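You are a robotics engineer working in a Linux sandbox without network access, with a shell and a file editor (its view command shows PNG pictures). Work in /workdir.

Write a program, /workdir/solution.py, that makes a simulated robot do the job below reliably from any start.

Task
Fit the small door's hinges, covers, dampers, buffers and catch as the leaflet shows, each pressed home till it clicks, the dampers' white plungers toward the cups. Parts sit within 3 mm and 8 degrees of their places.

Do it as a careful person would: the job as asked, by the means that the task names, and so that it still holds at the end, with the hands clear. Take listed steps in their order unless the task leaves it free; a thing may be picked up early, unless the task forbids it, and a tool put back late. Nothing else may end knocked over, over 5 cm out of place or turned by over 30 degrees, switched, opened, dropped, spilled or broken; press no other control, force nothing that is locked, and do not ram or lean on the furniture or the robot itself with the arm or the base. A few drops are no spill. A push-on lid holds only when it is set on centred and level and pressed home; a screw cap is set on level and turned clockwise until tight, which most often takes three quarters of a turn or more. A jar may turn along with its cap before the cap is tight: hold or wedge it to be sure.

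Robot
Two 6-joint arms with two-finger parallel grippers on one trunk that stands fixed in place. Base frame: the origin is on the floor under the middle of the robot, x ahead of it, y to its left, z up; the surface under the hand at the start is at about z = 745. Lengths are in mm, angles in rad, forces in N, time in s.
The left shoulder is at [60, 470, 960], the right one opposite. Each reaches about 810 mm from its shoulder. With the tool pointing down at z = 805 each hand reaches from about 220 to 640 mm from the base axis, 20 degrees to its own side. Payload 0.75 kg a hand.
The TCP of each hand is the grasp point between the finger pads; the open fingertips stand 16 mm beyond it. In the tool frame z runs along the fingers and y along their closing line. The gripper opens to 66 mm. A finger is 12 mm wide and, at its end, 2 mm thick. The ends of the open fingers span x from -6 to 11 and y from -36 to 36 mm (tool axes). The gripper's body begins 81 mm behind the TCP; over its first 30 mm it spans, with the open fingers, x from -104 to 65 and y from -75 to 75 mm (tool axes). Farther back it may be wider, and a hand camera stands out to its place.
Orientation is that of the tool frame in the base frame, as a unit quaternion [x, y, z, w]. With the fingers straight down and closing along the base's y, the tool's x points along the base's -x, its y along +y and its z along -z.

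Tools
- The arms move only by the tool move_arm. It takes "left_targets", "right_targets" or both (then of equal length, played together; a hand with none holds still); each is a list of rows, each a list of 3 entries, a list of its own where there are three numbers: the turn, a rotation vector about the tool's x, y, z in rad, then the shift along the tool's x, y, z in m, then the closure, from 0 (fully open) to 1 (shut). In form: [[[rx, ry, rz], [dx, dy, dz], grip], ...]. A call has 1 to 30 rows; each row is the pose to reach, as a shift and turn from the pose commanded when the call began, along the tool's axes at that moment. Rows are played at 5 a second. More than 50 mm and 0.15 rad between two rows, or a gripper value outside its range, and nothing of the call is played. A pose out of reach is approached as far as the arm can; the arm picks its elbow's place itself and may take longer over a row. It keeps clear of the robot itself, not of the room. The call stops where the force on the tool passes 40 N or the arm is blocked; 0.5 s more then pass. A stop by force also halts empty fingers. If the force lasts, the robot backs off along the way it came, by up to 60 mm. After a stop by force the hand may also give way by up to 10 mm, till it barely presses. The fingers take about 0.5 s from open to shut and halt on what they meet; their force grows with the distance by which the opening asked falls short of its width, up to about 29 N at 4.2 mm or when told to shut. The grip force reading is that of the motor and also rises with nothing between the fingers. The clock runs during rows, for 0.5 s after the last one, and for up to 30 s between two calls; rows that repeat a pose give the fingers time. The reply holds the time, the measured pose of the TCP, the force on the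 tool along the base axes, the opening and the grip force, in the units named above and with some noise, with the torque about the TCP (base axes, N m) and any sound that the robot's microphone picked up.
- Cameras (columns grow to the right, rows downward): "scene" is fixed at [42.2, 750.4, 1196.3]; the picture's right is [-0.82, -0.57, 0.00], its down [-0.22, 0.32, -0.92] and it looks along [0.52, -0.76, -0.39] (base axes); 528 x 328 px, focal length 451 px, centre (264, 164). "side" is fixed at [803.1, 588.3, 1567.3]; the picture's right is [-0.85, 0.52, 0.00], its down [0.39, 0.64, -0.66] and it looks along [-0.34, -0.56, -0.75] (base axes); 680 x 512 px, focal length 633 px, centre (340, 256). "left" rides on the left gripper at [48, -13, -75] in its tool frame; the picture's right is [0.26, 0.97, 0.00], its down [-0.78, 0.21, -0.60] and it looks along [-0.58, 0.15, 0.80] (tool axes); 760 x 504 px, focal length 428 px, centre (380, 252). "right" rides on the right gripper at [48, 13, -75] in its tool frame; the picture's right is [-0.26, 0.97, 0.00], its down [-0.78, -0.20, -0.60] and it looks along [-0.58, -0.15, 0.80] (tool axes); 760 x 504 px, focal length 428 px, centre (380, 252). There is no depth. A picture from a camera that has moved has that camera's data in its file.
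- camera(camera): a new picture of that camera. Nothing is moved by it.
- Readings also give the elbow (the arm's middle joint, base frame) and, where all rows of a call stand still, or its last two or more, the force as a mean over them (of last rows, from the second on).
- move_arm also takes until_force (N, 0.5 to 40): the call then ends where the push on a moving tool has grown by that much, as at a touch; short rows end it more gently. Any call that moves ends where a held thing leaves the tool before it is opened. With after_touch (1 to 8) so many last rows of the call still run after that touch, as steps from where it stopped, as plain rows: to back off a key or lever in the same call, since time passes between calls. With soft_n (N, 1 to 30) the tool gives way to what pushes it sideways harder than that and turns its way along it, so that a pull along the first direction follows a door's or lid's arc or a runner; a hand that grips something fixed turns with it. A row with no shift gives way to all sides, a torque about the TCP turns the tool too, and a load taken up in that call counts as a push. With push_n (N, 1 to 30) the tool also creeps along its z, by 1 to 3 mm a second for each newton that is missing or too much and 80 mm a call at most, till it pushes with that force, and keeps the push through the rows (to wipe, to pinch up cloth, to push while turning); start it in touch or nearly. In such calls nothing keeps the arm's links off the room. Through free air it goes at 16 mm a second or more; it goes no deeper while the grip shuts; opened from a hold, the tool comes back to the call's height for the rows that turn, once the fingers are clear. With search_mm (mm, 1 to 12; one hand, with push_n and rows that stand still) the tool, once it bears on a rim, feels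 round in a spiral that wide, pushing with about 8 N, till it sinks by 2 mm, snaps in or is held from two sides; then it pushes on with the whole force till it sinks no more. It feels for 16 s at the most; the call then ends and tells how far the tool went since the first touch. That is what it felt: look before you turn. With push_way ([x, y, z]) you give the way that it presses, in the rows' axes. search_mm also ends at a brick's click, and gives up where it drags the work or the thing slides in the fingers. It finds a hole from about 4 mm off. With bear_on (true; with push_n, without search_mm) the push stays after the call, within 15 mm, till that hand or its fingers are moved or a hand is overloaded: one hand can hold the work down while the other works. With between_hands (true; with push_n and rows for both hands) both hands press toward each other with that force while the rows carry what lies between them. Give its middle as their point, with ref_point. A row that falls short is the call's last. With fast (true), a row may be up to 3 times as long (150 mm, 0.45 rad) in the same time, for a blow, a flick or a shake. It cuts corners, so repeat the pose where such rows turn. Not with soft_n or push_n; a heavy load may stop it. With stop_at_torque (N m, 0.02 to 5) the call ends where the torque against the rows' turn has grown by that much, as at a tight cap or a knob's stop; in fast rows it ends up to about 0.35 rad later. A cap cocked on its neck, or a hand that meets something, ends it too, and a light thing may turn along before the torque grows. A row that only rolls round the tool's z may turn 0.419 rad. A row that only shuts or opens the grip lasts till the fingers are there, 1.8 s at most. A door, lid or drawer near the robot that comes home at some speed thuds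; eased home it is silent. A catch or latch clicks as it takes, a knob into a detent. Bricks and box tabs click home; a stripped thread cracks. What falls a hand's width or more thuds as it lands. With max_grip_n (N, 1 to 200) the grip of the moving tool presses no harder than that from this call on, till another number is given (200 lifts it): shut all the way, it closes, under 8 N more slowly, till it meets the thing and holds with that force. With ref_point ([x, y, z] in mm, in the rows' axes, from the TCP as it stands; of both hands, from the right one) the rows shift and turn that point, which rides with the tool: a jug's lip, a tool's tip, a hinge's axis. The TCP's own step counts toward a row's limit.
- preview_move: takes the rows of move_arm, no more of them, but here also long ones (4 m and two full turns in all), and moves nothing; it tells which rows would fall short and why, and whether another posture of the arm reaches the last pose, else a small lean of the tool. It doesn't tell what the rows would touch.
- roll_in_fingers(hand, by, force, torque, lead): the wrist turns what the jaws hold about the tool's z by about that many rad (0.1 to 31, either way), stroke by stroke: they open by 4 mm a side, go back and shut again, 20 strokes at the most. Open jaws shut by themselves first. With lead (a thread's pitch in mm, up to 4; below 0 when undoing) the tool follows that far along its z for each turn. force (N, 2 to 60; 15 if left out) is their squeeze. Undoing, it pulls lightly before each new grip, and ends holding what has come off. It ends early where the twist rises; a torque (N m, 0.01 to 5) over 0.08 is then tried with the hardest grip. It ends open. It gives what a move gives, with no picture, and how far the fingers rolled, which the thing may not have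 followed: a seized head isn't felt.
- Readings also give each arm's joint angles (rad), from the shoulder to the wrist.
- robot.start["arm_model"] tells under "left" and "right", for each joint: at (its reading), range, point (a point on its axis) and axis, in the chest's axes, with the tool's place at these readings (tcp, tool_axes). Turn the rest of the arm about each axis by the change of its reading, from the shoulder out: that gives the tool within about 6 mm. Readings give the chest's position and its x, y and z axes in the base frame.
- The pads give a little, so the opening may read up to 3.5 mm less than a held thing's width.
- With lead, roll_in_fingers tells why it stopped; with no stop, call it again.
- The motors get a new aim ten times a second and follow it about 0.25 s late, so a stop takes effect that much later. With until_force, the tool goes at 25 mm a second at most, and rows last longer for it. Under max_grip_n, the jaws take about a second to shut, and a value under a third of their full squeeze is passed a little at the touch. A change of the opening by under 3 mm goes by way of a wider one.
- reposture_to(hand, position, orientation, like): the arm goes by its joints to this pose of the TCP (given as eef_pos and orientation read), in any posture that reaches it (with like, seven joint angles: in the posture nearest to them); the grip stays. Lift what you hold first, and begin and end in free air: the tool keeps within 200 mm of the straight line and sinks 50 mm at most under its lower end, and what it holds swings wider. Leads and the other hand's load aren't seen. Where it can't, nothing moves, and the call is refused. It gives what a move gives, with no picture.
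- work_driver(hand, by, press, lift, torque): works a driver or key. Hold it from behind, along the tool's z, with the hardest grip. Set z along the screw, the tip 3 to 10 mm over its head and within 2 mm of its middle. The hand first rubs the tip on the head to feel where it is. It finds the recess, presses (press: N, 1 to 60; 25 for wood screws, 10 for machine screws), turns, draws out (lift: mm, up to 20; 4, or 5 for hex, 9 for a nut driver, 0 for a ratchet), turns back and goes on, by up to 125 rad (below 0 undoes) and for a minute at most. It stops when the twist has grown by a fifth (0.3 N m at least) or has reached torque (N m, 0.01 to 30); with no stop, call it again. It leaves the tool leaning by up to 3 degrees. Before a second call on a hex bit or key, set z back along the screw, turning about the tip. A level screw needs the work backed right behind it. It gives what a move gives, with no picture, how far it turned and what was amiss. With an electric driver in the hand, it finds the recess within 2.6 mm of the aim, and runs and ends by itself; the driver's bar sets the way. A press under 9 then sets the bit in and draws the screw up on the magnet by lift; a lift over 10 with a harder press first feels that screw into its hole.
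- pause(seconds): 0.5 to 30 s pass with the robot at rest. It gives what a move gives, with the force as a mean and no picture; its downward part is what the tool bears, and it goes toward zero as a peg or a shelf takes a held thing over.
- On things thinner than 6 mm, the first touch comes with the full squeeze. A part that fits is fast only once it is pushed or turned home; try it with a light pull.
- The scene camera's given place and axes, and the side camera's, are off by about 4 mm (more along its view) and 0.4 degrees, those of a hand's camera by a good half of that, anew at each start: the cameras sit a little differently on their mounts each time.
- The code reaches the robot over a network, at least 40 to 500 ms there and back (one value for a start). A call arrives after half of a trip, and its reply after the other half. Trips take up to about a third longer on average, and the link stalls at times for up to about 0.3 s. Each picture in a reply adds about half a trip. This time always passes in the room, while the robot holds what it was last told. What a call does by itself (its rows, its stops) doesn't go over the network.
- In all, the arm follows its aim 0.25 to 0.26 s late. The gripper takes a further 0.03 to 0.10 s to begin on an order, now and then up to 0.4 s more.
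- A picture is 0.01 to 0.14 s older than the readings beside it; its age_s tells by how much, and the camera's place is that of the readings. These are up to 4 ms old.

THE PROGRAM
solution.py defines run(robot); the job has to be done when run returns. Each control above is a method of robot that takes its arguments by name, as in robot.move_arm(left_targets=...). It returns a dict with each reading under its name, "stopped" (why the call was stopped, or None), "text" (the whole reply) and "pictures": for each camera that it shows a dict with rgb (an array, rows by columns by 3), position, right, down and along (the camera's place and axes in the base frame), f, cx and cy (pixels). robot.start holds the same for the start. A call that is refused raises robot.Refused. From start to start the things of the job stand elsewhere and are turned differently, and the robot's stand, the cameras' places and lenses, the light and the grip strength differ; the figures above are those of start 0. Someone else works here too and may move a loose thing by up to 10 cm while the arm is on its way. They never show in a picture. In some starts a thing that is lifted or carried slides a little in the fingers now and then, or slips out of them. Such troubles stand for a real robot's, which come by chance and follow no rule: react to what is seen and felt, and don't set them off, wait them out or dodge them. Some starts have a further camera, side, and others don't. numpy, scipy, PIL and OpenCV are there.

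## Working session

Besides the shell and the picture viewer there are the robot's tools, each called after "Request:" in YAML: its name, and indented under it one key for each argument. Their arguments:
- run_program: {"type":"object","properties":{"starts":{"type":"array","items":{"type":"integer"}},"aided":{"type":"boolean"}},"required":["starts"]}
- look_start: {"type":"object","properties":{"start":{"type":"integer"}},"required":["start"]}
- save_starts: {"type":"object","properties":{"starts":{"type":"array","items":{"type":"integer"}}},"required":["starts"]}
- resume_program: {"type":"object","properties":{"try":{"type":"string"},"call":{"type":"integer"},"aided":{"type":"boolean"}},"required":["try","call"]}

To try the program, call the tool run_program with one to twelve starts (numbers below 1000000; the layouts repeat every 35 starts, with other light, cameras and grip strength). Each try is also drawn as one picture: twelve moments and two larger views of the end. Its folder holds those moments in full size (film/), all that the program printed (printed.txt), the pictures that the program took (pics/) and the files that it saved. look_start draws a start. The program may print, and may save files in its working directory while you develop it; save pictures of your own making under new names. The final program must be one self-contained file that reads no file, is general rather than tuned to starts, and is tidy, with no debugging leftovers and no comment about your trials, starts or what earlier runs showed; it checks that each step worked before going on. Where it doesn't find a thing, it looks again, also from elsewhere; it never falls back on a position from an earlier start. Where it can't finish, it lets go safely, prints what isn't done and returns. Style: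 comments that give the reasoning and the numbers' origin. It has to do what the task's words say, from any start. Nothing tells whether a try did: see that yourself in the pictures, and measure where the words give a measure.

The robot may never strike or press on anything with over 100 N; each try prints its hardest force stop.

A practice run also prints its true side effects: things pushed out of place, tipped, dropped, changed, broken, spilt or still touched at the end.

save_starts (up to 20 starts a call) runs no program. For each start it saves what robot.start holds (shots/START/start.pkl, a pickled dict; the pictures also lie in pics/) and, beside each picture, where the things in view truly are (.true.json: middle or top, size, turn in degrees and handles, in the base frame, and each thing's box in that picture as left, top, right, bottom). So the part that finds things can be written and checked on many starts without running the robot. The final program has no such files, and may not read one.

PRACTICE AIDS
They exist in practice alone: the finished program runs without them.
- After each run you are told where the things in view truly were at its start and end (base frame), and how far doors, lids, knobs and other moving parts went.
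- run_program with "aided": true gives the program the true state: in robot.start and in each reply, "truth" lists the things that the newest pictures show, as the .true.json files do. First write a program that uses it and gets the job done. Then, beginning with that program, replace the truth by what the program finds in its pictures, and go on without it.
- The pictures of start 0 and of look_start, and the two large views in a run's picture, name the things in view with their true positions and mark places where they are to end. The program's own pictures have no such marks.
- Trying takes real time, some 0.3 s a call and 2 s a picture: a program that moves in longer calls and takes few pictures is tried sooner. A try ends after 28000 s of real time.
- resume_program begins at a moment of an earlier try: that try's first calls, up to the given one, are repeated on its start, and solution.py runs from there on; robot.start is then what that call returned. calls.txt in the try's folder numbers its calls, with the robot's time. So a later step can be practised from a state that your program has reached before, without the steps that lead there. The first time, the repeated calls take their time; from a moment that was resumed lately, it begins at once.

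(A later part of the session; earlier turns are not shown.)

```bash
cd /workdir && cat src/i_job.py dev/exp2.py dev/dbg.py
```

```text
# ----------------------------------------------------------------- the job

class Move:
    """One carry: which arm takes the part by which grasp, and the tool's poses at both ends."""

    def __init__(self, cost, arm, grasp, source, target, seating):
        self.cost, self.arm, self.grasp, self.seating = cost, arm, grasp, seating
        self.source, self.target = source, target


class Job(Cell):
    """Planning the carries, and making them."""

    CARRY = 6.      # the cost of setting a part down and taking it up again
    # The attitudes in which a part may be set down (its direction that points up), and the cost of each.
    RESTS = {HINGE: [(HINGE.rests[0], 0)], COVER: [(Z, 0)], DAMPER: [(Z, 0), (Y, 0), (-Y, 0), (X, 2)],
             BUFFER: [(X, 0), (Z, 1.5)], CATCH: [(CATCH.rests[2], 0), (X, .5), (Z, .5)]}
    # N: parts snap at 5 to 10; from 15 on, a push on a hinge's arm levers the hinge out again.
    PUSH = {HINGE: 12, COVER: 14, DAMPER: 12, BUFFER: 14, CATCH: 14}
    # Where the shut fingertips press on a part that stands in its seat.
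    CROWN = {HINGE: (9.5, 0, 1.5), COVER: (0, 0, 5.6), DAMPER: (0, 0, 13.2), BUFFER: (0, 0, 9.5), CATCH: (0, 0, 9)}

    def __init__(self, robot, jig):
        super().__init__(robot, jig)
        self.setbacks, self.dice = 0, np.random.default_rng(0)

    def spots(self, part):
        """Free, flat places before the door, left, middle and right, to set a part down on."""
        relief, found = self.relief(part), []
        others = np.array([p.middle[:2] for p in self.parts if p is not part] + [[1e3, 0]])
        for wanted in (-220, 0, 220):
            places = np.array([(x, y, TABLE) for x in (-215, -235, -255) for y in range(-320, 321, 20)], float)
            room = norm(places[:, None, :2] - others).min(1)
            flat = relief.gap(places[:, None], int(part.kind.radius) + 8) > -.1
            merit = np.minimum(room, 130) - .25 * np.abs(places[:, 1] - wanted) + .2 * places[:, 0] - 1e3 * ~flat
            found.append(places[merit.argmax()])
        return found

    def placings(self, part):
        """The poses in which the part may be set down, with their costs."""
        kind, found = part.kind, []
        for spot, (up, cost) in itertools.product(self.spots(part), self.RESTS[kind]):
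            for yaw in range(0, 1 if kind.axial and up[2] == 1 else 360, 30):
                R = turn(Z, yaw) @ frame(up, [1, .01, .02]).T
                found.append((pose(R, spot - [*(R @ kind.middle)[:2], (kind.corners @ R[2]).min()]), cost))
        return found

    def plan(self, part, seat):
        """The first carry of the cheapest way into the seat, with up to two stops on the table; or None."""
        kind, grasps, relief = part.kind, GRASPS[part.kind], self.relief(part)

        def options(T, wanted=True):
            """Costs and tool poses of all grasps at T, for one arm after the other."""
            wanted = np.broadcast_to(wanted, (2, len(grasps.costs)))
            found = [grasp_costs(arm, kind, T, relief, w) for arm, w in zip(self.arms, wanted)]
            return np.array([f[0] for f in found]), np.array([f[1] for f in found])

        def best(costs, targets, seating):
            side, grasp = i = np.unravel_index(costs.argmin(), costs.shape)
            return Move(costs[i], self.arms[side], grasp, sources[i], targets[i], seating)

        # After setbacks chance has a say, so that the same failing grasp is not tried for ever.
        own = grasps.costs + self.dice.random((2, len(grasps.costs))) * min(self.setbacks, 4) * .6
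        taking, sources = options(part.pose)
        seating, targets = options(shift(0, 0, 1) @ seat, grasps.seating > 0)
        moves = [best(taking + own + seating, shift(0, 0, -1) @ targets, True)]
        if moves[0].cost > self.CARRY + 2 and np.isfinite(taking).any():
            placings = self.placings(part)
            stops = [options(T) for T, _ in placings]
            tables = np.array([costs for costs, _ in stops])
            price = self.CARRY + np.array([cost for _, cost in placings])
            rest = price + (tables + own + seating).min((1, 2))      # from each placing on
            rest = np.minimum(rest, price + (tables + own + (tables + rest[:, None, None]).min(0)).min((1, 2)))
            moves += [best(taking + own + costs + later, tools, False) for (costs, tools), later in zip(stops, rest)]
        move = min(moves, key=lambda move: move.cost)
        return move if np.isfinite(move.cost) else None

    def locate(self, arm, part):
        """Looks at a loose part closely and brings its pose up to date; gives the pictures."""
        views = self.inspect(arm, part)
        kind = part.kind
        fit = Fit(kind, part.pose, views, (2, 2, 1.4, 1, .7, .5))
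        if fit.share < .7:
            found = search(kind, views, part.middle, .5 * kind.radius + 6)
            fit = max(fit, found or fit, key=lambda fit: fit.merit)
        self.note('located', kind.name, round(fit.share, 2), fit.matched.round(), apart(kind, fit.pose, part.pose), fit.pose)
        if fit.share < .45:
            part.lost = True
            raise Setback(f'the {kind.name} is not where it was')
        part.pose = fit.pose
        return views

    def pick(self, part, move, views):
        arm, kind, tool = move.arm, part.kind, move.source
        width, relief = GRASPS[kind].widths[move.grasp], self.relief(part)
        spare = next((s for s in (14, 10, 7) if relief.gap(apply(tool, finger_points(width + s)), 2) > .7), 5)
        arm.set_grip(width + spare)
        self.travel(arm, shift(0, 0, 30) @ tool)
        # A last look: someone may have moved it meanwhile.
        view = self.look(arm, part)
        fit = Fit(kind, part.pose, views + [view], (1.4, 1, .5))
        self.note('last look', fit.matched.round(), fit.total.round(), inv(part.pose) @ fit.pose)
        if fit.matched[-1] < .35 * fit.total[-1] - 3:
            raise Setback(f'the {kind.name} has moved')
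        tool, part.pose = fit.pose @ inv(part.pose) @ tool, fit.pose
        self.heard.clear()
        if not arm.lower(tool, within=min(.15 * spare, 1.2), level=.8) and (arm.tool() - tool)[2, 3] > 2.5:
            raise Setback(f'the fingers met something over the {kind.name}')
        arm.relax()
        arm.lower(tool, within=1.2, level=1.)
        arm.set_grip(*(width + np.array([4, 1, -2, -5, -5])), 0, 0)
        self.note('closed', arm.opening, width, inv(tool) @ arm.tool())
        # The pads give by up to 3.5 mm.
        if not -4.5 < arm.opening - width < 2:
            raise Setback(f'the fingers missed the {kind.name}')
        # The fingers have centred the part between them, whatever their own error was.
        error = inv(arm.tool()) @ tool
        arm.load, arm.hold = part, shift(error[:3, 3] * [1, 0, 1]) @ inv(GRASPS[kind].tools[move.grasp])
        arm.line(shift(0, 0, 15) @ arm.tool(), 5)
        self.check_grip(arm)

    def find_hold(self, arm, eyes):
        """Measures how the part sits in the fingers, where it may have slid."""
        part, kind = arm.load, arm.load.kind
        views = self.looks(eyes, part)
        part.pose = arm.tool() @ arm.hold
        # The pads leave it free to slide along them and to swing about the closing line.
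        carry = adjoint(inv(arm.hold) @ shift(NIP))
        prior = part.pose, carry @ spread([1.5, 8, 1.5], [2.5, .8, 2.5]) @ carry.T
        fit = Fit(kind, part.pose, views, (3, 2, 1.4, 1, .7, .5), prior)
        if fit.share < .6:
            guesses = [arm.tool() @ shift(NIP + [x, 0, z]) @ pose(turn(Y, swing)) @ shift(-NIP) @ arm.hold
                       for x, z in ((0, 0), (-4, 0), (4, 0), (0, -4), (0, 4)) for swing in (-30, -15, 0, 15, 30)]
            fit = max([fit] + [Fit(kind, g, views, (3, 2, 1.4, 1, .7, .5), (g, prior[1])) for g in guesses],
                      key=lambda fit: fit.merit)
        self.note('hold', kind.name, (fit.matched / fit.total).round(2), fit.total.round(), inv(part.pose) @ fit.pose, np.sqrt(fit.doubt.diagonal()[3:]), arm.opening)
        if fit.share > .35:
            part.pose, arm.hold = fit.pose, inv(arm.tool()) @ fit.pose
        return fit.share > .35

    def let_go(self, arm):
        """Opens the fingers a little and lifts the hand off."""
        arm.relax()
        if arm.load:
            arm.load.pose, arm.load = arm.tool() @ arm.hold, None
        arm.set_grip(*(arm.opening + np.array([0, 2, 4, 8, 8])))
        arm.line(shift(0, 0, 25) @ arm.tool(), 6)

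    def set_down(self, arm, goal):
        """Puts the held part on the table; goal is the part's pose there."""
        self.travel(arm, shift(0, 0, 25) @ goal @ inv(arm.hold))
        self.find_hold(arm, [arm])
        self.heard.clear()
        arm.lower(goal @ inv(arm.hold), short=-1.5, within=2)
        self.let_go(arm)

    def insert(self, arm, seat, goal):
        """Brings the held part into its seat and presses it; True if it snapped."""
        part, kind = arm.load, arm.load.kind
        eyes = [arm, self.other(arm)]
        self.travel(arm, shift(0, 0, kind.depth + 25) @ goal @ inv(arm.hold))
        self.watch(arm, part, shift(0, 0, kind.depth + 6) @ goal @ inv(arm.hold))
        self.heard.clear()
        arm.lower(goal @ inv(arm.hold), short=kind.depth + 7, within=2)
        for attempt in range(4):
            arm.relax()
            self.find_hold(arm, eyes)
            self.check_grip(arm)
            goal = aligned(kind, seat, part.pose)
            tool, tip = goal @ inv(arm.hold), apply(arm.hold, -kind.depth * Z)
            arm.lower(tool, tip, kind.depth + .8, .35)
            arm.lower(tool, tip, max(kind.depth - 3, 0), .5)
            arm.press(tip, 6)
            height = (arm.tool() @ arm.hold)[2, 3] - seat[2, 3]
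            if height < max(kind.depth - 2.5, 2):
                arm.press(tip, self.PUSH[kind])
            self.note('inserted', kind.name, attempt, round(height, 1), self.heard, inv(goal) @ arm.tool() @ arm.hold)
            if self.heard or height < max(kind.depth - 2.5, 2):
                break
            arm.relax()
            arm.line(shift(0, 0, kind.depth + 8) @ tool)
        self.let_go(arm)
        fit = Fit(kind, goal, self.looks(eyes, part), (3, 2, 1.4, 1, .7, .5), (goal, spread(6, 3)))
        self.note('RESULT', kind.name, self.heard, (fit.matched / fit.total).round(2), inv(goal) @ fit.pose)
        part.pose, part.seat = goal, seat
        return self.heard == {'snap'}

    def carry(self, kind, seat):
        """One carry toward filling this seat; True if a part is in it then."""
        parts = [p for p in self.parts if p.kind is kind and p.seat is None]
        plans = [(self.plan(part, seat), part) for part in parts]
        move, part = min(((m, p) for m, p in plans if m), key=lambda plan: plan[0].cost, default=(None, None))
        if move is None:
            raise Setback(f'no way to take a {kind.name}')
        views = self.locate(move.arm, part)
        move = self.plan(part, seat)
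        if move is None:
            raise Setback(f'no way to take a {kind.name}')
        self.note('move', move.arm.name, round(move.cost, 1), move.seating, move.grasp, 'leans', angle(move.source[:3, 2], -Z).round(), angle(move.target[:3, 2], -Z).round())
        self.pick(part, move, views)
        goal = move.target @ inv(GRASPS[kind].tools[move.grasp])
        if move.seating:
            self.insert(move.arm, seat, goal)
        else:
            self.set_down(move.arm, goal)
        return move.seating

    def free_hands(self):
        for arm in self.arms:
            if arm.load or arm.grip > .95:
                self.let_go(arm)
from dbg import *
def run(robot):
    sys.stdout=open('log.txt','w',1)
    c=Job(robot,find_jig(robot.start['pictures'])); s=which(robot); D=door(s); print('layout',s); V=[]; label('survey')
    for a in c.arms:
        c.park(c.other(a))
        for x,y,roll in ((-120,80,30),(-120,200,30),(-60,300,30),(-40,360,0),(-60,400,-30),(-160,240,-30)):
            t=np.array([x,a.side*y,-25.]); T=np.array([a.sighting(upright(lean,a.bearing(t),-a.side*roll),t,360,215) for lean in (-20,-10,0,10,20,30)])
            c.travel(a,T[np.argmax(a.room(a.solve(T))>.03)]); V.append(c.look(a))
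    for t in truth(s):
        if t['name'] in KINDS:
            k=KINDS[t['name']]; p=np.array(t['centre'])-D
            if k is COVER: c.parts.append(Part(k,shift(17,np.sign(p[1])*245,-9.8))); continue
            W=sorted([v for v in V if v.usable(v.project(p))],key=lambda v:norm(v.pose[:3,3]-p))[:4]; f=search(k,W,p,.5*k.radius+3)
            print(k.name,p,t['tilt'],len(W),f and (round(f.share,2),(f.middle-p).round(1),round(angle(f.pose[:3,2],Z))))
            c.parts.append(Part(k,f.pose if f else shift(p-k.middle)))
    done={}
    for kind,seat in SEATS:
        if kind in(COVER,DAMPER) and not done.get((HINGE,seat[1,3])): continue
        for n in range(4):
            label(f'{kind.name} {seat[1,3]:.0f} {n}')
            try:
                if c.carry(kind,seat): done[kind,seat[1,3]]=True; break
            except Setback as e:
                print('SETBACK',e); c.setbacks+=1; c.free_hands()
                if any(p.lost for p in c.parts):
                    c.parts=[p for p in c.parts if not p.lost]
        c.setbacks=0; dump()
    for a in c.arms: c.park(a)
    label('end')
from lib import *
import traceback
KINDS={'press-in hinge':HINGE,'hinge damper':DAMPER,'door buffer':BUFFER,'magnet catch':CATCH,'cup cover':COVER}
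def which(robot):
    p=robot.start['left_eef_pos']+robot.start['right_eef_pos']
    return int(np.argmin([np.abs(np.array(start(s)['left_eef_pos']+start(s)['right_eef_pos'])-p).sum() for s in range(35)]))
LOG=dict(n=0,L=[],label='',calls=0,F=[],S=[])
def note(s,what,*k):
    if what=='look':
        arm,view,matched,share=k
        e=untwist(inv(arm.camera(arm.joints)[0])@view.pose); n=LOG['n']; view.n=n
        print('  look',n,LOG['label'],arm.name,int(matched),round(share,2),'res',np.degrees(e[:3]),e[3:])
        cv2.imwrite(f'v{n:03d}.png',view.rgb[...,::-1],[cv2.IMWRITE_PNG_COMPRESSION,1])
        LOG['L'].append(dict(n=n,h=arm.name,label=LOG['label'],pose=view.pose,doubt=view.doubt,f=view.focal,opening=arm.opening,lens=arm.lens,joints=arm.joints,located=view.located,matched=matched,share=share,
           tools={a.name:(a.tool(),a.opening,a.hold) for a in getattr(s,'arms',[])},parts=[(p.kind.name,p.pose) for p in s.parts])); LOG['n']+=1
        pickle.dump(LOG['L'],open('views.pkl','wb'))
    elif what=='lower':
        a,left,e,tilt=k; print('     low %.1f'%left,e[:2],np.degrees(tilt).round(1),'F',np.round(a.force,1),'u',((a.aim-a.joints)*1000).round().astype(int))
    elif what=='press':
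        a,f,sank=k; print('     prs %.1f sank %.2f'%(f,sank),'F',np.round(a.force,1),'at',apply(a.tool()@a.hold,np.zeros(3)) if a.load else apply(a.tool(),NIP),a.opening)
    else: print(' *',what,*[fmt(x) if getattr(x,'shape',0)==(4,4) else x for x in k])
Cell.note=note
_call=Cell.call
def call(s,name,**kw):
    r=_call(s,name,**kw); LOG['calls']+=1
    extra=[l for l in r['text'].split('\n') if not l.startswith(('left_','right_','time_s','chest','stops so far')) and 'mean force' not in l and 'joints allow' not in l]
    if extra or r['stopped']: print('   >>',extra or r['stopped'])
    return r
Cell.call=call
_follow=Arm.follow
def follow(a,path,*k,**kw):
    q0=a.joints; r=_follow(a,path,*k,**kw); LOG['F'].append((a.name,LOG['label'],q0,np.array(path),a.joints,a.load is not None)); pickle.dump(LOG['F'],open('follow.pkl','wb')); return r
Arm.follow=follow
_play=Arm.play
def play(a,aims,*k):
    q0,a0=a.joints,a.aim; r=_play(a,aims,*k); LOG['S'].append((a.name,LOG['label'],len(aims),q0,a0,a.aim,a.joints,np.array(a.force),a.cell.reply['time_s'])); return r
Arm.play=play
def dump(): pickle.dump(LOG['S'],open('steps.pkl','wb'))
def label(t): LOG['label']=t; print('==',t,'calls',LOG['calls'],'cpu',round(time.process_time()))
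def fmt(T): e=untwist(T); return f'{e[3:]} deg {np.degrees(e[:3]).round(1)}'
```

```bash
cd /workdir && cat src/d_arm.py src/g_cell.py
```

```text
# -------------------------------------------------------------------- arms

class Setback(Exception):
    """A step did not go as planned; the hands are freed and the part is looked for anew."""


def upright(lean=0., toward=0., roll=0.):
    """Tool pointing down, its tip leant toward this bearing, then rolled about itself (degrees)."""
    return turn(Z, toward) @ turn(Y, 180 - lean) @ turn(Z, roll)


class Arm:
    """One arm: its kinematics, what its camera has taught about them, and its moves.

    Joint angles here are geometric ones, reckoned from the tool's reading:
    bearing, upper arm from the upright, elbow bend, forearm roll, wrist bend, tool roll.
    """

    AXES = (2, 1, 1, 2, 1, 2)
    # A joint's aim is where it would rest without friction: SAG (rad) beyond its command, for the arm's weight.
    # Friction leaves it DRAG behind its aim, whichever way it moves. Both were measured in slow sweeps.
    SAG = np.array([0, 18., 6., 0, 0, 0]) / 1000
    DRAG = np.array([2.5, 22., 6., 2.5, 3., 2.]) / 1000
    # N mm per rad, from pressing on the board: the shoulder gives most.
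    STIFFNESS = np.array([300, 170, 400, 130, 130, 60]) * 1000.
    # The unknowns: six joint offsets, the camera's twist on its mount, the arm's twist on its stand.
    DOUBT = np.r_[np.radians([2] * 6), np.radians([.3] * 3), [2.5] * 3, np.radians([.1, .1, .6]), [9] * 3]
    SCATTER = spread(.06, .25)       # what those unknowns leave unexplained in the camera's pose

    def __init__(self, cell, name, jig):
        self.cell, self.name, self.to_jig = cell, name, inv(jig)
        start = cell.robot.start
        model = start['arm_model'][name]
        points = np.array([model['point'][i] for i in (1, 3, 5)] + [model['tcp']])
        self.shoulder = start['chest position'] + points[0] @ np.array(start['chest axes'])
        self.links = norm(np.diff(points, axis=0))
        crank = np.radians(angle(points[1] - points[0], Z)) - model['at'][1]
        self.stops = np.delete(model['range'], 2, 0) + np.array([0, crank, -crank, 0, 0, 0])[:, None] + [.002, -.002]
        self.limits = self.stops + [.06, -.06]
        self.limits[1, 1] += .06     # the far holes need all that the shoulder has
        self.limits[2, 0] = .33      # nearer to stretched, the arm falls short
        self.limits[4, 0] = .22      # the wrist stays clear of its singular, straight posture
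        self.side = 1 if self.shoulder[1] > 0 else -1
        self.mount = inv(self.reading()) @ View(start['pictures'][name]).pose
        self.lens = self.mount       # the camera as the fingers see it; mount is how the joints see it
        self.sightings, self.errors, self.doubt = [], np.zeros(18), np.diag(self.DOUBT ** 2)
        self.grip, self.aim = 0., self.joints
        self.local = np.eye(4)       # what the last picture added to the unknowns' prediction
        self.load = self.hold = None      # the part in the fingers, and its pose in the tool's frame

    def reading(self):
        x, y, z, w = unit(np.array(self.cell.reply[self.name + '_orientation'], float))
        half = np.arctan2(norm(np.array([x, y, z])), w)
        return pose(rot(2 * half * unit(np.array([x, y, z]))), self.cell.reply[self.name + '_eef_pos'])

    @property
    def joints(self):
        return self.inverse(self.reading())

    @property
    def opening(self):
        return self.cell.reply[self.name + '_opening']

    @property
    def force(self):
        return self.cell.reply.get(self.name + '_mean force') or self.cell.reply[self.name + '_force']

    def chain(self, joints):
        """The tool's pose in the base frame, and each joint's twist there."""
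        R, p, twists = np.eye(3), self.shoulder, []
        for value, axis, link in zip(joints, self.AXES, (0, *self.links[:2], 0, 0, self.links[2])):
            a = R[:, axis]
            twists.append([*a, p[1] * a[2] - p[2] * a[1], p[2] * a[0] - p[0] * a[2], p[0] * a[1] - p[1] * a[0]])
            R = R @ rot(value * (Y if axis == 1 else Z))
            p = p + link * R[:, 2]
        return pose(R, p), np.array(twists).T

    def inverse(self, T):
        """The joint angles for a pose of the tool in the base frame, or for a stack of poses."""
        upper, fore, hand = self.links
        wrist = T[..., :3, 3] - hand * T[..., :3, 2] - self.shoulder
        elbow = np.arccos(np.clip((norm(wrist) ** 2 - upper ** 2 - fore ** 2) / (2 * upper * fore), -1, 1))
        bearing = np.arctan2(wrist[..., 1], wrist[..., 0])
        rise = np.arctan2(norm(wrist[..., :2]), wrist[..., 2]) - np.arctan2(
            fore * np.sin(elbow), upper + fore * np.cos(elbow))
        across = np.stack([-np.sin(bearing), np.cos(bearing), 0 * bearing], -1)
        along = np.sin(rise + elbow)[..., None] * np.cross(across, Z) + np.cos(rise + elbow)[..., None] * Z
        M = np.stack([np.cross(across, along), across, along], -2) @ T[..., :3, :3]
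        return np.stack([bearing, rise, elbow, np.arctan2(M[..., 1, 2], M[..., 0, 2]),
                         np.arccos(np.clip(M[..., 2, 2], -1, 1)), np.arctan2(M[..., 2, 1], -M[..., 2, 0])], -1)

    def camera(self, joints):
        """Where the camera truly is, in the jig's frame, and how that changes with the unknowns."""
        stand = twist(self.errors[12:])
        T, twists = self.chain(joints + self.errors[:6])
        T = T @ self.mount @ twist(self.errors[6:12])
        camera = stand @ self.to_jig @ T
        return camera, np.c_[adjoint(inv(T)) @ twists, np.eye(6), adjoint(inv(camera))]

    def learn(self, joints, camera, doubt):
        """Refits the unknowns to all camera poses that pictures of the jig have given."""
        self.sightings.append((joints, camera, np.linalg.inv(doubt + self.SCATTER)))
        for _ in range(3 if len(self.sightings) < 12 else 1):
            normal, side = np.diag(self.DOUBT ** -2), -self.errors / self.DOUBT ** 2
            for joints, camera, information in self.sightings:
                expected, rates = self.camera(joints)
                error = untwist(inv(expected) @ camera)
                trust = 1 if len(self.sightings) < 6 else 1 / (1 + error @ information @ error / 30)
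                normal = normal + trust * rates.T @ information @ rates
                side = side + trust * rates.T @ information @ error
            self.doubt = np.linalg.inv(normal)
            self.errors = self.errors + self.doubt @ side

    def tool(self, joints=None):
        """Where the fingers truly are, in the jig's frame."""
        return self.local @ self.camera(self.joints if joints is None else joints)[0] @ inv(self.lens)

    def solve(self, tool):
        """The joint readings that put the fingers there (one pose or a stack), in reach or not."""
        before = inv(self.local @ twist(self.errors[12:]) @ self.to_jig)
        after = self.lens @ inv(self.mount @ twist(self.errors[6:12]))
        return self.inverse(before @ tool @ after) - self.errors[:6]

    def room(self, joints):
        """How far (rad) the joints are from their nearest limit; below 0 is out of reach."""
        return np.minimum(joints - self.limits[:, 0], self.limits[:, 1] - joints).min(-1)

    def bearing(self, point):
        """Degrees from the shoulder to a point of the jig's frame."""
        way = point - apply(self.to_jig, self.shoulder)
        return np.degrees(np.arctan2(way[1], way[0]))

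    def rates(self, point):
        """How the hand turns, and this point of it moves, with each joint (in the jig's axes)."""
        T, twists = self.chain(self.joints + self.errors[:6])
        tool = self.tool()
        return adjoint(shift(-apply(tool, point)) @ tool @ inv(T)) @ twists

    def play(self, aims, grips=None):
        """Sends aims for the joints as rows of move_arm."""
        aims = np.clip(aims, *(self.stops.T + self.SAG))
        grips = grips or [self.grip] * len(aims)
        for first in range(0, len(aims), 20):      # 20 rows turn by less than half a turn
            origin = inv(self.chain(self.aim - self.SAG)[0])
            steps = [untwist(origin @ self.chain(aim - self.SAG)[0]) for aim in aims[first:first + 20]]
            rows = [[s[:3].tolist(), (s[3:] / 1000).tolist(), float(g)] for s, g in zip(steps, grips[first:])]
            reply = self.cell.call('move_arm', **{self.name + '_targets': rows})
            self.aim, self.grip = aims[first + len(rows) - 1], rows[-1][2]
            if reply['stopped'] or 'out of reach' in reply['text']:
                self.aim = self.joints + self.SAG * bool(reply['stopped'])
                raise Setback(reply['stopped'] or 'the arm fell short')

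    def between(self, first, last, stride=45.):
        """Joint angles after first up to last, no more than stride mm and 0.13 rad apart."""
        for n in itertools.count(1):
            steps = np.linspace(first, last, n + 1)
            poses = [self.chain(joints)[0] for joints in steps]
            moves = np.array([untwist(inv(a) @ b) for a, b in zip(poses, poses[1:])])
            if norm(moves[:, 3:]).max() < stride and norm(moves[:, :3]).max() < .13:
                return list(steps[1:])

    def follow(self, path):
        """Moves along joint waypoints, leading each joint by its friction.

        At the end the lead is taken back, which stops the joints from creeping on.
        """
        joints, aims = self.joints, [self.aim]
        for waypoint in np.clip(path, *self.limits.T):
            last, lead = joints, self.DRAG * np.clip((waypoint - joints) / .002, -1, 1)
            if np.abs(waypoint - joints).max() > .05:      # all joints are to set out together
                aims += self.between(aims[-1], joints + lead + (waypoint - joints) * .05)
            aims += self.between(aims[-1], waypoint + lead)
            joints = waypoint
        self.play(aims[1:] + [aims[-1]] * 2 + [joints])
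        self.observe(last, 0)

    def observe(self, before, trail):
        """The true aim wanders by millimetres as the arm moves; how the joints followed tells where it is."""
        joints = self.joints
        self.aim = joints + np.where(np.abs(joints - before) > .003 + .1 * self.DRAG,
                                     np.sign(joints - before) * self.DRAG * trail,
                                     np.clip(self.aim - joints, -self.DRAG, self.DRAG))

    def line(self, tool, step=8.):
        """Moves the fingers straight to this pose, step mm a row."""
        first = self.tool()
        way = untwist(inv(first) @ tool)
        n = int(max(norm(way[3:]) / step, norm(way[:3]) / .08)) + 1
        self.follow([self.solve(first @ twist(way * k / n)) for k in range(1, n + 1)])

    def relax(self):
        """Takes all lead and all push off the joints."""
        self.play(self.between(self.aim, self.joints, 8.))

    def steer(self, tool, point, down):
        """One small step of a point of the hand toward its place at this pose.

        It goes down by that many mm; with None, its height is corrected like the rest.
        """
        joints, rates, now = self.joints, self.rates(point), self.tool()
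        error = np.r_[rotvec(tool[:3, :3] @ now[:3, :3].T), apply(tool, point) - apply(now, point)]
        step = np.linalg.solve(rates, np.r_[np.zeros(5), -(down or 0)])
        # The shoulder has 25 mm of slack, and taking that up scatters the aim: it only ever feeds down,
        # and the other joints steer. A tilt counts only as it nears a degree.
        levers = np.maximum(norm(rates[3:].T), 20)
        weights = np.r_[np.minimum(12000 * np.abs(error[:3]), 200) + 10, 1, 1, down is None]
        ease = np.array([1, 0, .6, .6, 1, 1]) / levers
        steering = weights[:, None] * rates * ease
        step += .7 * ease * np.linalg.solve(steering.T @ steering + .015 * np.eye(6), steering.T @ (weights * error))
        slack = np.maximum(.75 * self.DRAG - np.sign(step) * (self.aim - joints), 0)
        worth = np.abs(step) * levers > .03 + .04 * slack * levers
        self.play(self.between(self.aim, self.aim + worth * (step + np.sign(step) * slack)))
        self.observe(joints, 1)

    def lower(self, tool, point=NIP, short=0., within=.6, level=3.):
        """Feeds the hand straight down until it is short mm over this pose; False if it meets something first.

        The steps shrink on the way, and wait for the point (tool frame) to be within so many mm of its line.
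        It may end too low by level mm.
        """
        stalled = waited = 0
        tool = shift(0, 0, short) @ tool
        for _ in range(40):
            before = apply(self.tool(), point)
            error = before - apply(tool, point)
            left, astray = error[2], norm(error[:2]) - within - .04 * waited
            self.cell.note('lower', self, left, error, rotvec(tool[:3, :3] @ self.tool()[:3, :3].T))
            if (-level - .04 * waited < left < .5 and astray < 0) or self.cell.heard:
                return True
            down = np.clip(left / 2.5, 1, 6) * (left > .5 and astray < .4 * (left - 1.5) * (left > 1.5))
            waited += not down
            self.steer(tool, point, None if left < -level / 2 else down)
            if down:
                stalled = (stalled + 1) * (before[2] - apply(self.tool(), point)[2] < .25)
            if stalled > 6 or (stalled > 1 and self.force[2] > 3.5):
                break
        return False

    def press(self, point, most):
        """Presses this point of the hand straight down, ever harder, until a sound is heard or the force is most N.

        The aims follow the joints as they give way, so that the seat may guide the part.
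        """
        force, rest = 1.5, self.joints
        for _ in range(40):
            if self.cell.heard:
                break
            before, rates = apply(self.tool(), point)[2], self.rates(point)
            rest = np.clip(rest, self.joints - .0015, self.joints + .0015)
            feed = np.linalg.solve(rates, [0, 0, 0, 0, 0, -.7])
            aim = rest + feed + self.DRAG * np.clip(feed / .0006, -.8, .8) - rates[5] * force / self.STIFFNESS
            self.play(self.between(self.aim, aim, 5.) + [aim] * 2)
            self.cell.note('press', self, force, before - apply(self.tool(), point)[2])
            if before - apply(self.tool(), point)[2] < .4:
                if self.force[2] > most or force > 1.5 * most:
                    break
                force += 1.5

    def set_grip(self, *openings):
        """Sets the fingers to these openings, one a row (0: squeeze), while the arm holds still."""
        self.play([self.aim] * len(openings), [float(np.clip(1 - opening / 66, 0, 1)) for opening in openings])

    def look(self, picture, hiding=()):
        """A picture from this hand, located on the jig. Take it right after a move."""
        view = View(picture)
        view.pose, rates = self.camera(self.joints)
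        view.doubt = rates @ self.doubt @ rates.T + self.SCATTER
        view.paint(view.free, finger_shape(self.opening), inv(self.lens), 0, 7)
        outside = view.free.copy()
        for shape, T in hiding:
            view.paint(view.free, shape, inv(view.pose) @ T, 0, 4)
        matched, share, camera, information = view.locate()
        view.free, view.located = outside, matched > 25 and share > .5
        if view.located:
            # The fit leant on the prior: what the picture says by itself is worked back out of it.
            prior = np.linalg.inv(view.doubt)
            doubt = np.linalg.inv(information + prior / 100)
            alone = view.pose @ twist(doubt @ (information + prior) @ untwist(inv(view.pose) @ camera))
            if matched > 60:
                self.learn(self.joints, alone, doubt)
            view.pose, view.doubt = camera, np.linalg.inv(information + prior)
        self.local = view.pose @ inv(self.camera(self.joints)[0])
        self.cell.note('look', self, view, matched, share)
        return view

    def find_fingers(self, picture):
        """Fits the camera's place on the hand to the open fingers in a picture."""
        view, shape = View(picture), finger_shape(self.opening)
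        fits = [view.settle(shape, shift(offset) @ self.lens, self.mount, spread(.25, 2.5), (15, 15, 10, 6, 4, 2, 2))
                for offset in np.r_[box(-2, 2, -2, 2, -2, 2), np.zeros((1, 3))]]
        self.lens = max(fits, key=lambda fit: fit[0])[2]

    def sighting(self, R, target, distance, row):
        """The tool's pose, turned as R, whose camera has the target this far off, in that row of its picture."""
        line = self.lens[:3, :3] @ unit(np.array([0, row - 252, 428.]))
        return pose(R, target - R @ (self.lens[:3, 3] + distance * line))


# ---------------------------------------------------------------- the cell

class Cell:
    """The robot and what it knows of its table."""

    def __init__(self, robot, jig):
        self.robot, self.reply, self.parts = robot, robot.start, []
        self.heard = set()      # the sounds since this was last cleared: a part snaps home, or pops loose
        pictures = robot.start['pictures']
        self.leaflet = find_leaflet(pictures, jig)
        self.arms = [Arm(self, name, jig) for name in HANDS]
        self.mapped = None, None
        for arm in self.arms:
            arm.find_fingers(pictures[arm.name])
            arm.look(pictures[arm.name])

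    def call(self, name, **arguments):
        self.reply = getattr(self.robot, name)(**arguments)
        self.heard.update(sound for sound in ('snap', 'pop') if sound in self.reply['text'].partition('heard:')[2])
        return self.reply

    def other(self, arm):
        return self.arms[arm is self.arms[0]]

    def relief(self, without=None):
        parts = [p for p in self.parts if p is not without and all(p is not arm.load for arm in self.arms)]
        key = [p.pose.tolist() for p in parts]
        if key != self.mapped[0]:
            self.mapped = key, Relief(self.leaflet, parts)
        return self.mapped[1]

    def headroom(self, arm, tools):
        """How high the hand and its load are over everything within 12 mm sideways."""
        points = np.r_[finger_points(arm.opening)[::3], BODY_POINTS]
        if arm.load:
            points = np.r_[points, apply(arm.hold, arm.load.kind.skin[::25])]
        return self.relief().gap(apply(tools, points), 12)

    def above(self, arm, tool):
        """The pose straight over this one from which the hand may travel: lagging joints cut corners by 20 mm."""
        return shift(0, 0, max(0, 22 - self.headroom(arm, tool))) @ tool

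    def home(self, arm):
        return pose(upright(), [-230, arm.side * 330, 230])

    def travel(self, arm, tool):
        """Takes the hand to a pose: straight up, across by a way that is clear, and straight down."""
        if self.headroom(arm, arm.tool()) < 19:
            arm.line(self.above(arm, arm.tool()), 12)
        other, entry = self.other(arm), self.above(arm, tool)
        start, goal = arm.joints, np.clip(arm.solve(entry), *arm.limits.T)
        raised = np.array([0, -.1, 0, 0, 0, 0])
        ways = [[goal]] + [[start + k * raised, goal + k * raised, goal] for k in (.6, 1.5, 3)] + [
            [start + k * raised, arm.solve(self.home(arm)), goal + k * raised, goal] for k in (0, 1.5, 3)]
        for way in ways:
            steps = [q for a, b in zip([start] + way, way) for q in arm.between(a, b, 30)]
            if self.headroom(arm, np.array([arm.tool(q) for q in steps])).min() > 14:
                break
        else:
            raise Setback('no clear way')
        balls = arm_balls(other, other.joints)
        if min(balls_gap(arm_balls(arm, q), balls) for q in steps) < min(45, balls_gap(arm_balls(arm, start), balls)):
            if norm((self.home(other) - other.tool())[:3, 3]) > 60 and not other.load:
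                self.park(other)
        arm.follow(way)
        self.check_grip(arm)

    def check_grip(self, arm):
        if arm.load and arm.opening < 6:
            arm.load.lost, arm.load = True, None
            raise Setback('the part slipped out')

    def park(self, arm):
        self.travel(arm, self.home(arm))

    def hand_shapes(self, arm):
        tool = arm.tool()
        return [(finger_shape(arm.opening), tool), (BODY, tool)]

    def looks(self, arms, without=None):
        """Pictures from these hands, taken at once, with all that may stand in front of a part noted in them."""
        pictures = [self.robot.camera(camera=arm.name)['pictures'][arm.name] for arm in arms]
        for arm in self.arms:
            if arm.load:
                arm.load.pose = arm.tool() @ arm.hold
        parts = [p for p in self.parts if not p.lost]
        near = [(p.kind.shape, p.pose) for p in parts if without and p is not without and
                norm(p.middle - without.middle) < 90]
        views = []
        for arm, picture in zip(arms, pictures):
            hands = self.hand_shapes(self.other(arm))
            view = arm.look(picture, hands + [(p.kind.shape, p.pose) for p in parts])
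            view.blockers = [(shape, inv(view.pose) @ T) for shape, T in hands + near + [(JIG, np.eye(4))]]
            views.append(view)
        return views

    def look(self, arm, without=None):
        return self.looks([arm], without)[0]

    def outlooks(self, arm, target, distances, rolls=(0,), swings=(0,)):
        """Poses in reach and in free air from which this hand's camera sees the target, and their costs."""
        tools = np.array([arm.sighting(upright(lean, arm.bearing(target) + swing, roll), target, distance, 135)
                          for lean in (-15, 0, 10, 20, 30, 40, 50) for swing in swings for roll in rolls
                          for distance in distances])
        costs = posture_cost(arm, tools)
        good = np.isfinite(costs)
        good[good] = self.headroom(arm, tools[good]) > 22
        return tools[good], costs[good]

    def watch(self, arm, part, tool):
        """Sets the other hand's camera where it best sees the part that this arm will hold at that pose."""
        eye, T = self.other(arm), tool @ arm.hold
        points = apply(T, part.kind.skin[::len(part.kind.skin) // 120])
        points = points[points[:, 2] < T[2, 3] + 14]
        target, balls = points.mean(0), arm_balls(arm, arm.solve(tool))
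        shapes = [(finger_shape(arm.opening), tool), (BODY, tool)] + [
            (p.kind.shape, p.pose) for p in self.parts if p is not part and norm(p.middle - target) < 90]
        own = (tool @ arm.lens)[:3, 3] - target
        tools, costs = self.outlooks(eye, target, (170, 200, 235, 275, 320, 370, 430), (-40, 0, 40), range(-60, 61, 20))
        lines = (tools @ eye.lens)[:, :3, 3] - target
        merits = 200 / norm(lines) * norm(np.cross(unit(lines), unit(own))) / (1 + .1 * costs)
        merits *= np.minimum(unit(lines)[:, 2] / .45, 1)
        best = 0, None
        for i in np.argsort(-merits):
            if merits[i] > best[0] and balls_gap(arm_balls(eye, eye.solve(tools[i])), balls) > 60:
                hidden = np.any([shape.hides(apply(inv(S), points), apply(inv(S), target + lines[i]), 0)
                                 for shape, S in shapes], 0)
                best = max(best, (merits[i] * (1.05 - hidden.mean()), i))
        if best[1] is None:
            raise Setback('no place to watch from')
        self.travel(eye, tools[best[1]])

    def inspect(self, arm, part):
        """Three close pictures of a loose part from different sides; they give its pose."""
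        tools, costs = self.outlooks(arm, part.middle, (180, 220, 270, 340), range(-90, 91, 30), (-40, 0, 40))
        lines = (tools @ arm.lens)[:, :3, 3] - part.middle
        costs = .3 * costs + norm(lines) / 100 + 6 * np.maximum(.6 - unit(lines)[:, 2], 0)
        chosen = []
        for _ in range(3):
            chosen.append(costs.argmin())
            costs = costs + 3 * np.exp(-(norm(unit(lines) - unit(lines[chosen[-1]])) / .6) ** 2)
        chosen.sort(key=lambda i: arm.solve(tools[i])[5] * (1 if arm.joints[5] < 0 else -1))
        views = []
        for i in chosen:
            self.travel(arm, tools[i])
            views.append(self.look(arm, part))
        return views
```

Request:
run_program:
  starts: [29,19,34,7]

```text
start 29: the program crashed; ended at 304 s after 225 calls; force stops 0; side effects: none; picture: runs/018_start29/film.png
truly, at the start (base frame, mm): press-in hinge middle [539.0, 340.0, 759.0], turned 80.0 degrees; press-in hinge middle [387.0, -217.0, 762.0], turned 129.0 degrees; cup cover middle [570.0, 175.0, 768.0], turned -90.0 degrees; cup cover middle [570.0, -315.0, 768.0], turned -90.0 degrees; hinge damper middle [425.0, 290.0, 767.0], turned 42.0 degrees; hinge damper middle [367.0, -460.0, 755.0], turned -14.0 degrees; door buffer middle [586.0, 243.0, 766.0], turned 59.0 degrees; door buffer middle [651.0, -294.0, 766.0], turned -33.0 degrees; magnet catch middle [629.0, -416.0, 766.0], turned 8.0 degrees; door jig board middle [520.0, -70.0, 763.0], turned -90.0 degrees; small cabinet door middle [553.0, -70.0, 766.0], turned -90.0 degrees
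truly, at the end (base frame, mm): press-in hinge middle [636.0, 320.0, 759.0], turned 74.0 degrees; press-in hinge middle [450.0, 39.0, 785.0], turned -89.0 degrees; cup cover middle [491.0, 42.0, 782.0], turned -79.0 degrees; cup cover middle [570.0, -315.0, 768.0], turned -90.0 degrees; hinge damper middle [423.0, 88.0, 767.0], turned 121.0 degrees; hinge damper middle [367.0, -460.0, 755.0], turned -14.0 degrees; door buffer middle [586.0, 243.0, 766.0], turned 59.0 degrees; door buffer middle [651.0, -294.0, 766.0], turned -33.0 degrees; magnet catch middle [629.0, -416.0, 766.0], turned 8.0 degrees; door jig board middle [520.0, -70.0, 763.0], turned -90.0 degrees; small cabinet door middle [553.0, -71.0, 766.0], turned -90.0 degrees
Traceback (most recent call last):
  File "/workdir/dev/exp2.py", line 23, in run
    if c.carry(kind,seat): done[kind,seat[1,3]]=True; break
       ~~~~~~~^^^^^^^^^^^
  File "SOL", line 1525, in carry
    views = self.locate(move.arm, part)
  File "SOL", line 1414, in locate
    found = search(kind, views, part.middle, .5 * kind.radius + 6)
  File "SOL", line 1004, in search
    for i in np.argsort(-joint.max(1)):
                         ~~~~~~~~~^^^
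ValueError: zero-size array to reduction operation maximum which has no identity

start 19: the program ran to its end; ended at 667 s after 471 calls; force stops 0; side effects: none; picture: runs/018_start19/film.png
truly, at the start (base frame, mm): press-in hinge middle [374.0, 241.0, 767.0], turned -148.0 degrees; press-in hinge middle [351.0, 101.0, 761.0], turned -147.0 degrees; cup cover middle [570.0, 275.0, 768.0], turned -90.0 degrees; cup cover middle [570.0, -215.0, 768.0], turned -90.0 degrees; hinge damper middle [539.0, 407.0, 758.0], turned 145.0 degrees; hinge damper middle [410.0, -91.0, 767.0], turned -37.0 degrees; door buffer middle [392.0, 422.0, 754.0], turned 12.0 degrees; door buffer middle [391.0, -29.0, 766.0], turned -125.0 degrees; magnet catch middle [420.0, -147.0, 766.0], turned -103.0 degrees; door jig board middle [520.0, 30.0, 763.0], turned -90.0 degrees; small cabinet door middle [553.0, 30.0, 766.0], turned -90.0 degrees
truly, at the end (base frame, mm): press-in hinge middle [449.0, 140.0, 785.0], turned -90.0 degrees; press-in hinge middle [350.0, 101.0, 761.0], turned -147.0 degrees; cup cover middle [491.0, 137.0, 782.0], turned -91.0 degrees; cup cover middle [570.0, -215.0, 768.0], turned -90.0 degrees; hinge damper middle [440.0, 140.0, 805.0], turned -90.0 degrees; hinge damper middle [409.0, -91.0, 767.0], turned -37.0 degrees; door buffer middle [625.0, -125.0, 778.0], turned -168.0 degrees; door buffer middle [625.0, 185.0, 778.0], turned -50.0 degrees; magnet catch middle [625.0, 30.0, 775.0], turned -89.0 degrees

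start 34: the program ran to its end; ended at 759 s after 613 calls; force stops 0; side effects: none; picture: runs/018_start34/film.png
truly, at the start (base frame, mm): press-in hinge middle [513.0, 344.0, 765.0], turned -43.0 degrees; press-in hinge middle [345.0, -234.0, 761.0], turned -47.0 degrees; cup cover middle [570.0, 225.0, 768.0], turned -90.0 degrees; cup cover middle [570.0, -265.0, 768.0], turned -90.0 degrees; hinge damper middle [393.0, -3.0, 767.0], turned -143.0 degrees; hinge damper middle [433.0, -412.0, 755.0], turned -83.0 degrees; door buffer middle [390.0, 314.0, 766.0], turned -65.0 degrees; door buffer middle [429.0, -364.0, 766.0], turned -11.0 degrees; magnet catch middle [583.0, -434.0, 754.0], turned -1.0 degrees; door jig board middle [520.0, -20.0, 763.0], turned -90.0 degrees; small cabinet door middle [553.0, -20.0, 766.0], turned -90.0 degrees
truly, at the end (base frame, mm): press-in hinge middle [448.0, 92.0, 775.0], turned -93.0 degrees; press-in hinge middle [450.0, -130.0, 785.0], turned -90.0 degrees; cup cover middle [487.0, 90.0, 791.0], turned -81.0 degrees; cup cover middle [493.0, -130.0, 780.0], turned -90.0 degrees; hinge damper middle [430.0, 92.0, 790.0], turned -93.0 degrees; hinge damper middle [441.0, -130.0, 805.0], turned -90.0 degrees; door buffer middle [625.0, 135.0, 778.0], turned 66.0 degrees; door buffer middle [626.0, -175.0, 778.0], turned 128.0 degrees; magnet catch middle [627.0, -465.0, 754.0], turned 0.0 degrees

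start 7: the program ran to its end; ended at 764 s after 550 calls; force stops 0; side effects: none; picture: runs/018_start7/film.png
truly, at the start (base frame, mm): press-in hinge middle [363.0, -96.0, 759.0], turned 2.0 degrees; press-in hinge middle [378.0, -253.0, 767.0], turned -39.0 degrees; cup cover middle [570.0, 225.0, 768.0], turned -90.0 degrees; cup cover middle [570.0, -265.0, 768.0], turned -90.0 degrees; hinge damper middle [384.0, 35.0, 767.0], turned 84.0 degrees; hinge damper middle [440.0, -431.0, 755.0], turned 141.0 degrees; door buffer middle [514.0, 359.0, 754.0], turned 150.0 degrees; door buffer middle [527.0, -444.0, 754.0], turned 65.0 degrees; magnet catch middle [562.0, -359.0, 766.0], turned 14.0 degrees; door jig board middle [520.0, -20.0, 763.0], turned -90.0 degrees; small cabinet door middle [553.0, -20.0, 766.0], turned -90.0 degrees
truly, at the end (base frame, mm): press-in hinge middle [449.0, -131.0, 785.0], turned -89.0 degrees; press-in hinge middle [378.0, -252.0, 767.0], turned -38.0 degrees; cup cover middle [570.0, 225.0, 768.0], turned -90.0 degrees; cup cover middle [499.0, -134.0, 781.0], turned -131.0 degrees; hinge damper middle [384.0, 35.0, 767.0], turned 84.0 degrees; hinge damper middle [440.0, -131.0, 805.0], turned -90.0 degrees; door buffer middle [626.0, 135.0, 778.0], turned -155.0 degrees; door buffer middle [625.0, -176.0, 777.0], turned 139.0 degrees; magnet catch middle [625.0, -21.0, 776.0], turned 99.0 degrees
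```

```bash
cd /workdir && grep -v -E "^ +(low|prs|look)" runs/018_start19/log.txt | cut -c1-220 | head -150
```

```text
layout 19
== survey calls 0 cpu 5
hinge [-179.  211.   -9.] 31 4 (np.float64(0.75), array([ 0.3, -0.9, -1.2]), 32)
hinge [-202.   71.  -15.] 33 4 (np.float64(0.73), array([ 0. , -0.3, -1. ]), 33)
damper [-14. 377. -18.] 7 3 (np.float64(0.82), array([ 0.5,  0.6, -0.1]), 8)
damper [-143. -121.   -9.] 0 4 (np.float64(0.76), array([-0.1,  0. ,  0.8]), 1)
buffer [-161.  392.  -22.] 0 4 (np.float64(0.77), array([-0.2,  0. ,  6.2]), 179)
buffer [-162.  -59.  -10.] 0 3 (np.float64(0.92), array([-0. ,  0. ,  0.2]), 1)
catch [-133. -177.  -10.] 0 4 (np.float64(0.9), array([0.2, 0.3, 0.5]), 2)
== hinge 110 0 calls 14 cpu 12
 * located hinge 0.74 [198. 183. 198.] (np.float64(0.2263273499614692), np.float64(0.5109699443597406)) [-163.17  184.94   -0.36] deg [-16.1 -28.6 -56.8]
 * move left 0.7 True 81 leans 11.0 20.0
 * last look [199. 181. 200. 177.] [257. 232. 297. 277.] [-0.01  0.    0.01] deg [0.2 0.1 0. ]
 * closed 17.1 17.7 [-0.51 -0.53 -0.19] deg [-0.2 -0.2 -0.2]
 * hold hinge [0.6  0.68] [262. 132.] [ 0.11 -0.2   0.51] deg [ 1.2 -0.2 -0.8] [0.12 0.35 0.18] 17.1
   >> ['heard: snap']
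 * inserted hinge 0 0.1 {'snap'} [-0.31 -0.    0.07] deg [ 0.3  0.3 -0.3]
 * RESULT hinge {'snap'} [0.56 0.75] [-0.06  0.26 -0.5 ] deg [-1.4  0.5  0.6]
== hinge -110 0 calls 68 cpu 14
SETBACK no way to take a hinge
== hinge -110 1 calls 68 cpu 14
SETBACK no way to take a hinge
== hinge -110 2 calls 68 cpu 14
SETBACK no way to take a hinge
== hinge -110 3 calls 68 cpu 14
SETBACK no way to take a hinge
== cover 110 0 calls 68 cpu 14
 * located cover 0.86 [83. 84. 80.] (np.float64(0.22663834734291774), np.float64(0.9676470255853935)) [ 16.74 244.96  -9.77] deg [-0.1  1.  -0. ]
 * move left 0.7 True 305 leans 10.0 10.0
 * last look [82. 85. 79. 92.] [ 97.  91. 102. 111.] [-0.09  0.03 -0.09] deg [0.  1.4 0.1]
 * closed 16.0 16.8 [ 1.31 -0.68  0.41] deg [0.1 0.2 0. ]
 * hold cover [0.94 0.71] [87. 43.] [ 0.01 -0.67 -0.71] deg [0.5 0.2 0.2] [0.14 0.23 0.3 ] 16.0
 * inserted cover 0 1.1 set() [-1.3   1.91  0.69] deg [ 0.5  0.6 -0. ]
 * RESULT cover set() [0.95 0.66] [-0.98  3.05  2.55] deg [-1.6 -1.1 -0.7]
== damper 110 0 calls 138 cpu 16
 * located damper 0.86 [88. 87. 83.] (np.float64(0.27901830709820546), np.float64(0.6636671447968794)) [-10.35 382.03 -21.34] deg [  -8.2   -3.8 -125.3]
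 * move left 0.1 True 151 leans 2.0 5.0
 * last look [ 87.  87.  83. 155.] [102. 105.  92. 165.] [0.01 0.   0.06] deg [0.3 0.1 0.1]
 * closed 23.6 24.4 [-0.11 -0.27  0.47] deg [0.  0.1 0.1]
 * hold damper [0.9  0.74] [135.  43.] [-0.06 -0.12 -0.08] deg [0.3 0.3 0.2] [0.14 0.24 0.21] 23.6
   >> ['heard: snap']
 * inserted damper 0 0.3 {'snap'} [-0.22  0.39  0.3 ] deg [0.2 0.1 0. ]
 * RESULT damper {'snap'} [0.94 0.72] [-0.34  0.37 -0.1 ] deg [0.3 0.4 0. ]
== buffer 155 0 calls 198 cpu 18
 * located buffer 0.93 [31. 30. 34.] (np.float64(0.4778000283196399), np.float64(1.1147801224653513)) [-161.64  -59.17  -10.83] deg [ 0.1 -1.2 14.2]
 * move left 1.0 True 235 leans 15.0 15.0
 * last look [31. 30. 33. 37.] [32. 34. 36. 40.] [-0.06  0.05  0.11] deg [-0.6  0.  -0.1]
 * closed 12.2 13.5 [0.25 0.11 0.31] deg [ 0.  -0.1  0. ]
 * hold buffer [0.99 0.74] [20. 10.] [-0.49  0.09  0.65] deg [-0.1  0.6 -0. ] [0.13 0.22 0.47] 12.2
 * inserted buffer 0 0.4 set() [ 0.45 -0.8   0.19] deg [-0.2 -0.1 -0. ]
 * RESULT buffer set() [0.98 0.89] [ 0.17 -0.53  1.29] deg [-0.6  1.5  0.7]
== buffer -155 0 calls 254 cpu 23
 * located buffer 0.95 [27. 36. 35.] (np.float64(6.339844886366146), np.float64(179.2957939176504)) [-160.95  391.93  -22.92] deg [  0.4  -0.4 -90.2]
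 * move left 9.0 False 215 leans 4.0 5.0
 * last look [27. 35. 35. 41.] [28. 37. 37. 42.] [ 0.03 -0.08  0.04] deg [-0.7 -0.1  0.1]
 * closed 12.2 13.5 [-0.13 -0.24 -0.28] deg [ 0.1 -0.1  0.2]
 * hold buffer [0.99] [21.] [-0.32 -0.11  0.78] deg [ 0.1 -1.1  0. ] [0.48 0.39 1.39] 12.2
== buffer -155 1 calls 289 cpu 29
 * located buffer 0.96 [35. 28. 35.] (np.float64(0.5908202872988564), np.float64(0.7200121644046241)) [-255.25  -39.72  -22.56] deg [  0.3   0.6 -30.1]
 * move right 1.4 True 187 leans 25.0 25.0
 * last look [35. 28. 35. 52.] [37. 29. 37. 57.] [ 0.03 -0.07 -0.2 ] deg [ 0.1 -0.8  0.2]
 * closed 11.8 13.5 [-0.87 -0.7   0.39] deg [ 0.4  0.1 -0.3]
 * hold buffer [0.83 0.83] [35. 15.] [ 0.09 -0.21  0.91] deg [-0.3 -0.6  0.1] [0.24 0.14 0.21] 12.2
 * inserted buffer 0 1.3 set() [-0.31  0.12  1.29] deg [0.  0.2 0. ]
 * RESULT buffer set() [0.98 0.95] [-0.32  0.41  1.35] deg [ 0.1  0.8 -1.2]
== catch 0 0 calls 350 cpu 31
 * located catch 0.89 [66. 71. 71.] (np.float64(0.7116329223343533), np.float64(2.951161162984085)) [-132.59 -177.35   -9.08] deg [   1.5   -2.4 -165.6]
 * move left 3.8 True 168 leans 42.0 40.0
 * last look [ 65.  72.  70. 100.] [ 80.  76.  79. 118.] [0.05 0.03 0.03] deg [0.2 0.1 0.2]
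 * closed 19.4 20.5 [-1.18  0.96 -0.15] deg [-0.2 -0.  -0.2]
 * hold catch [0.83 0.66] [99. 36.] [0.99 0.12 1.07] deg [ 0.5 -0.1  0. ] [0.23 0.16 0.14] 19.4
 * inserted catch 0 0.8 set() [0.4  0.46 0.41] deg [ 0.4  0.6 -0.3]
 * RESULT catch set() [0.9 0.7] [0.06 0.2  0.01] deg [ 0.3 -2.5  1.6]
== end calls 406 cpu 33
```

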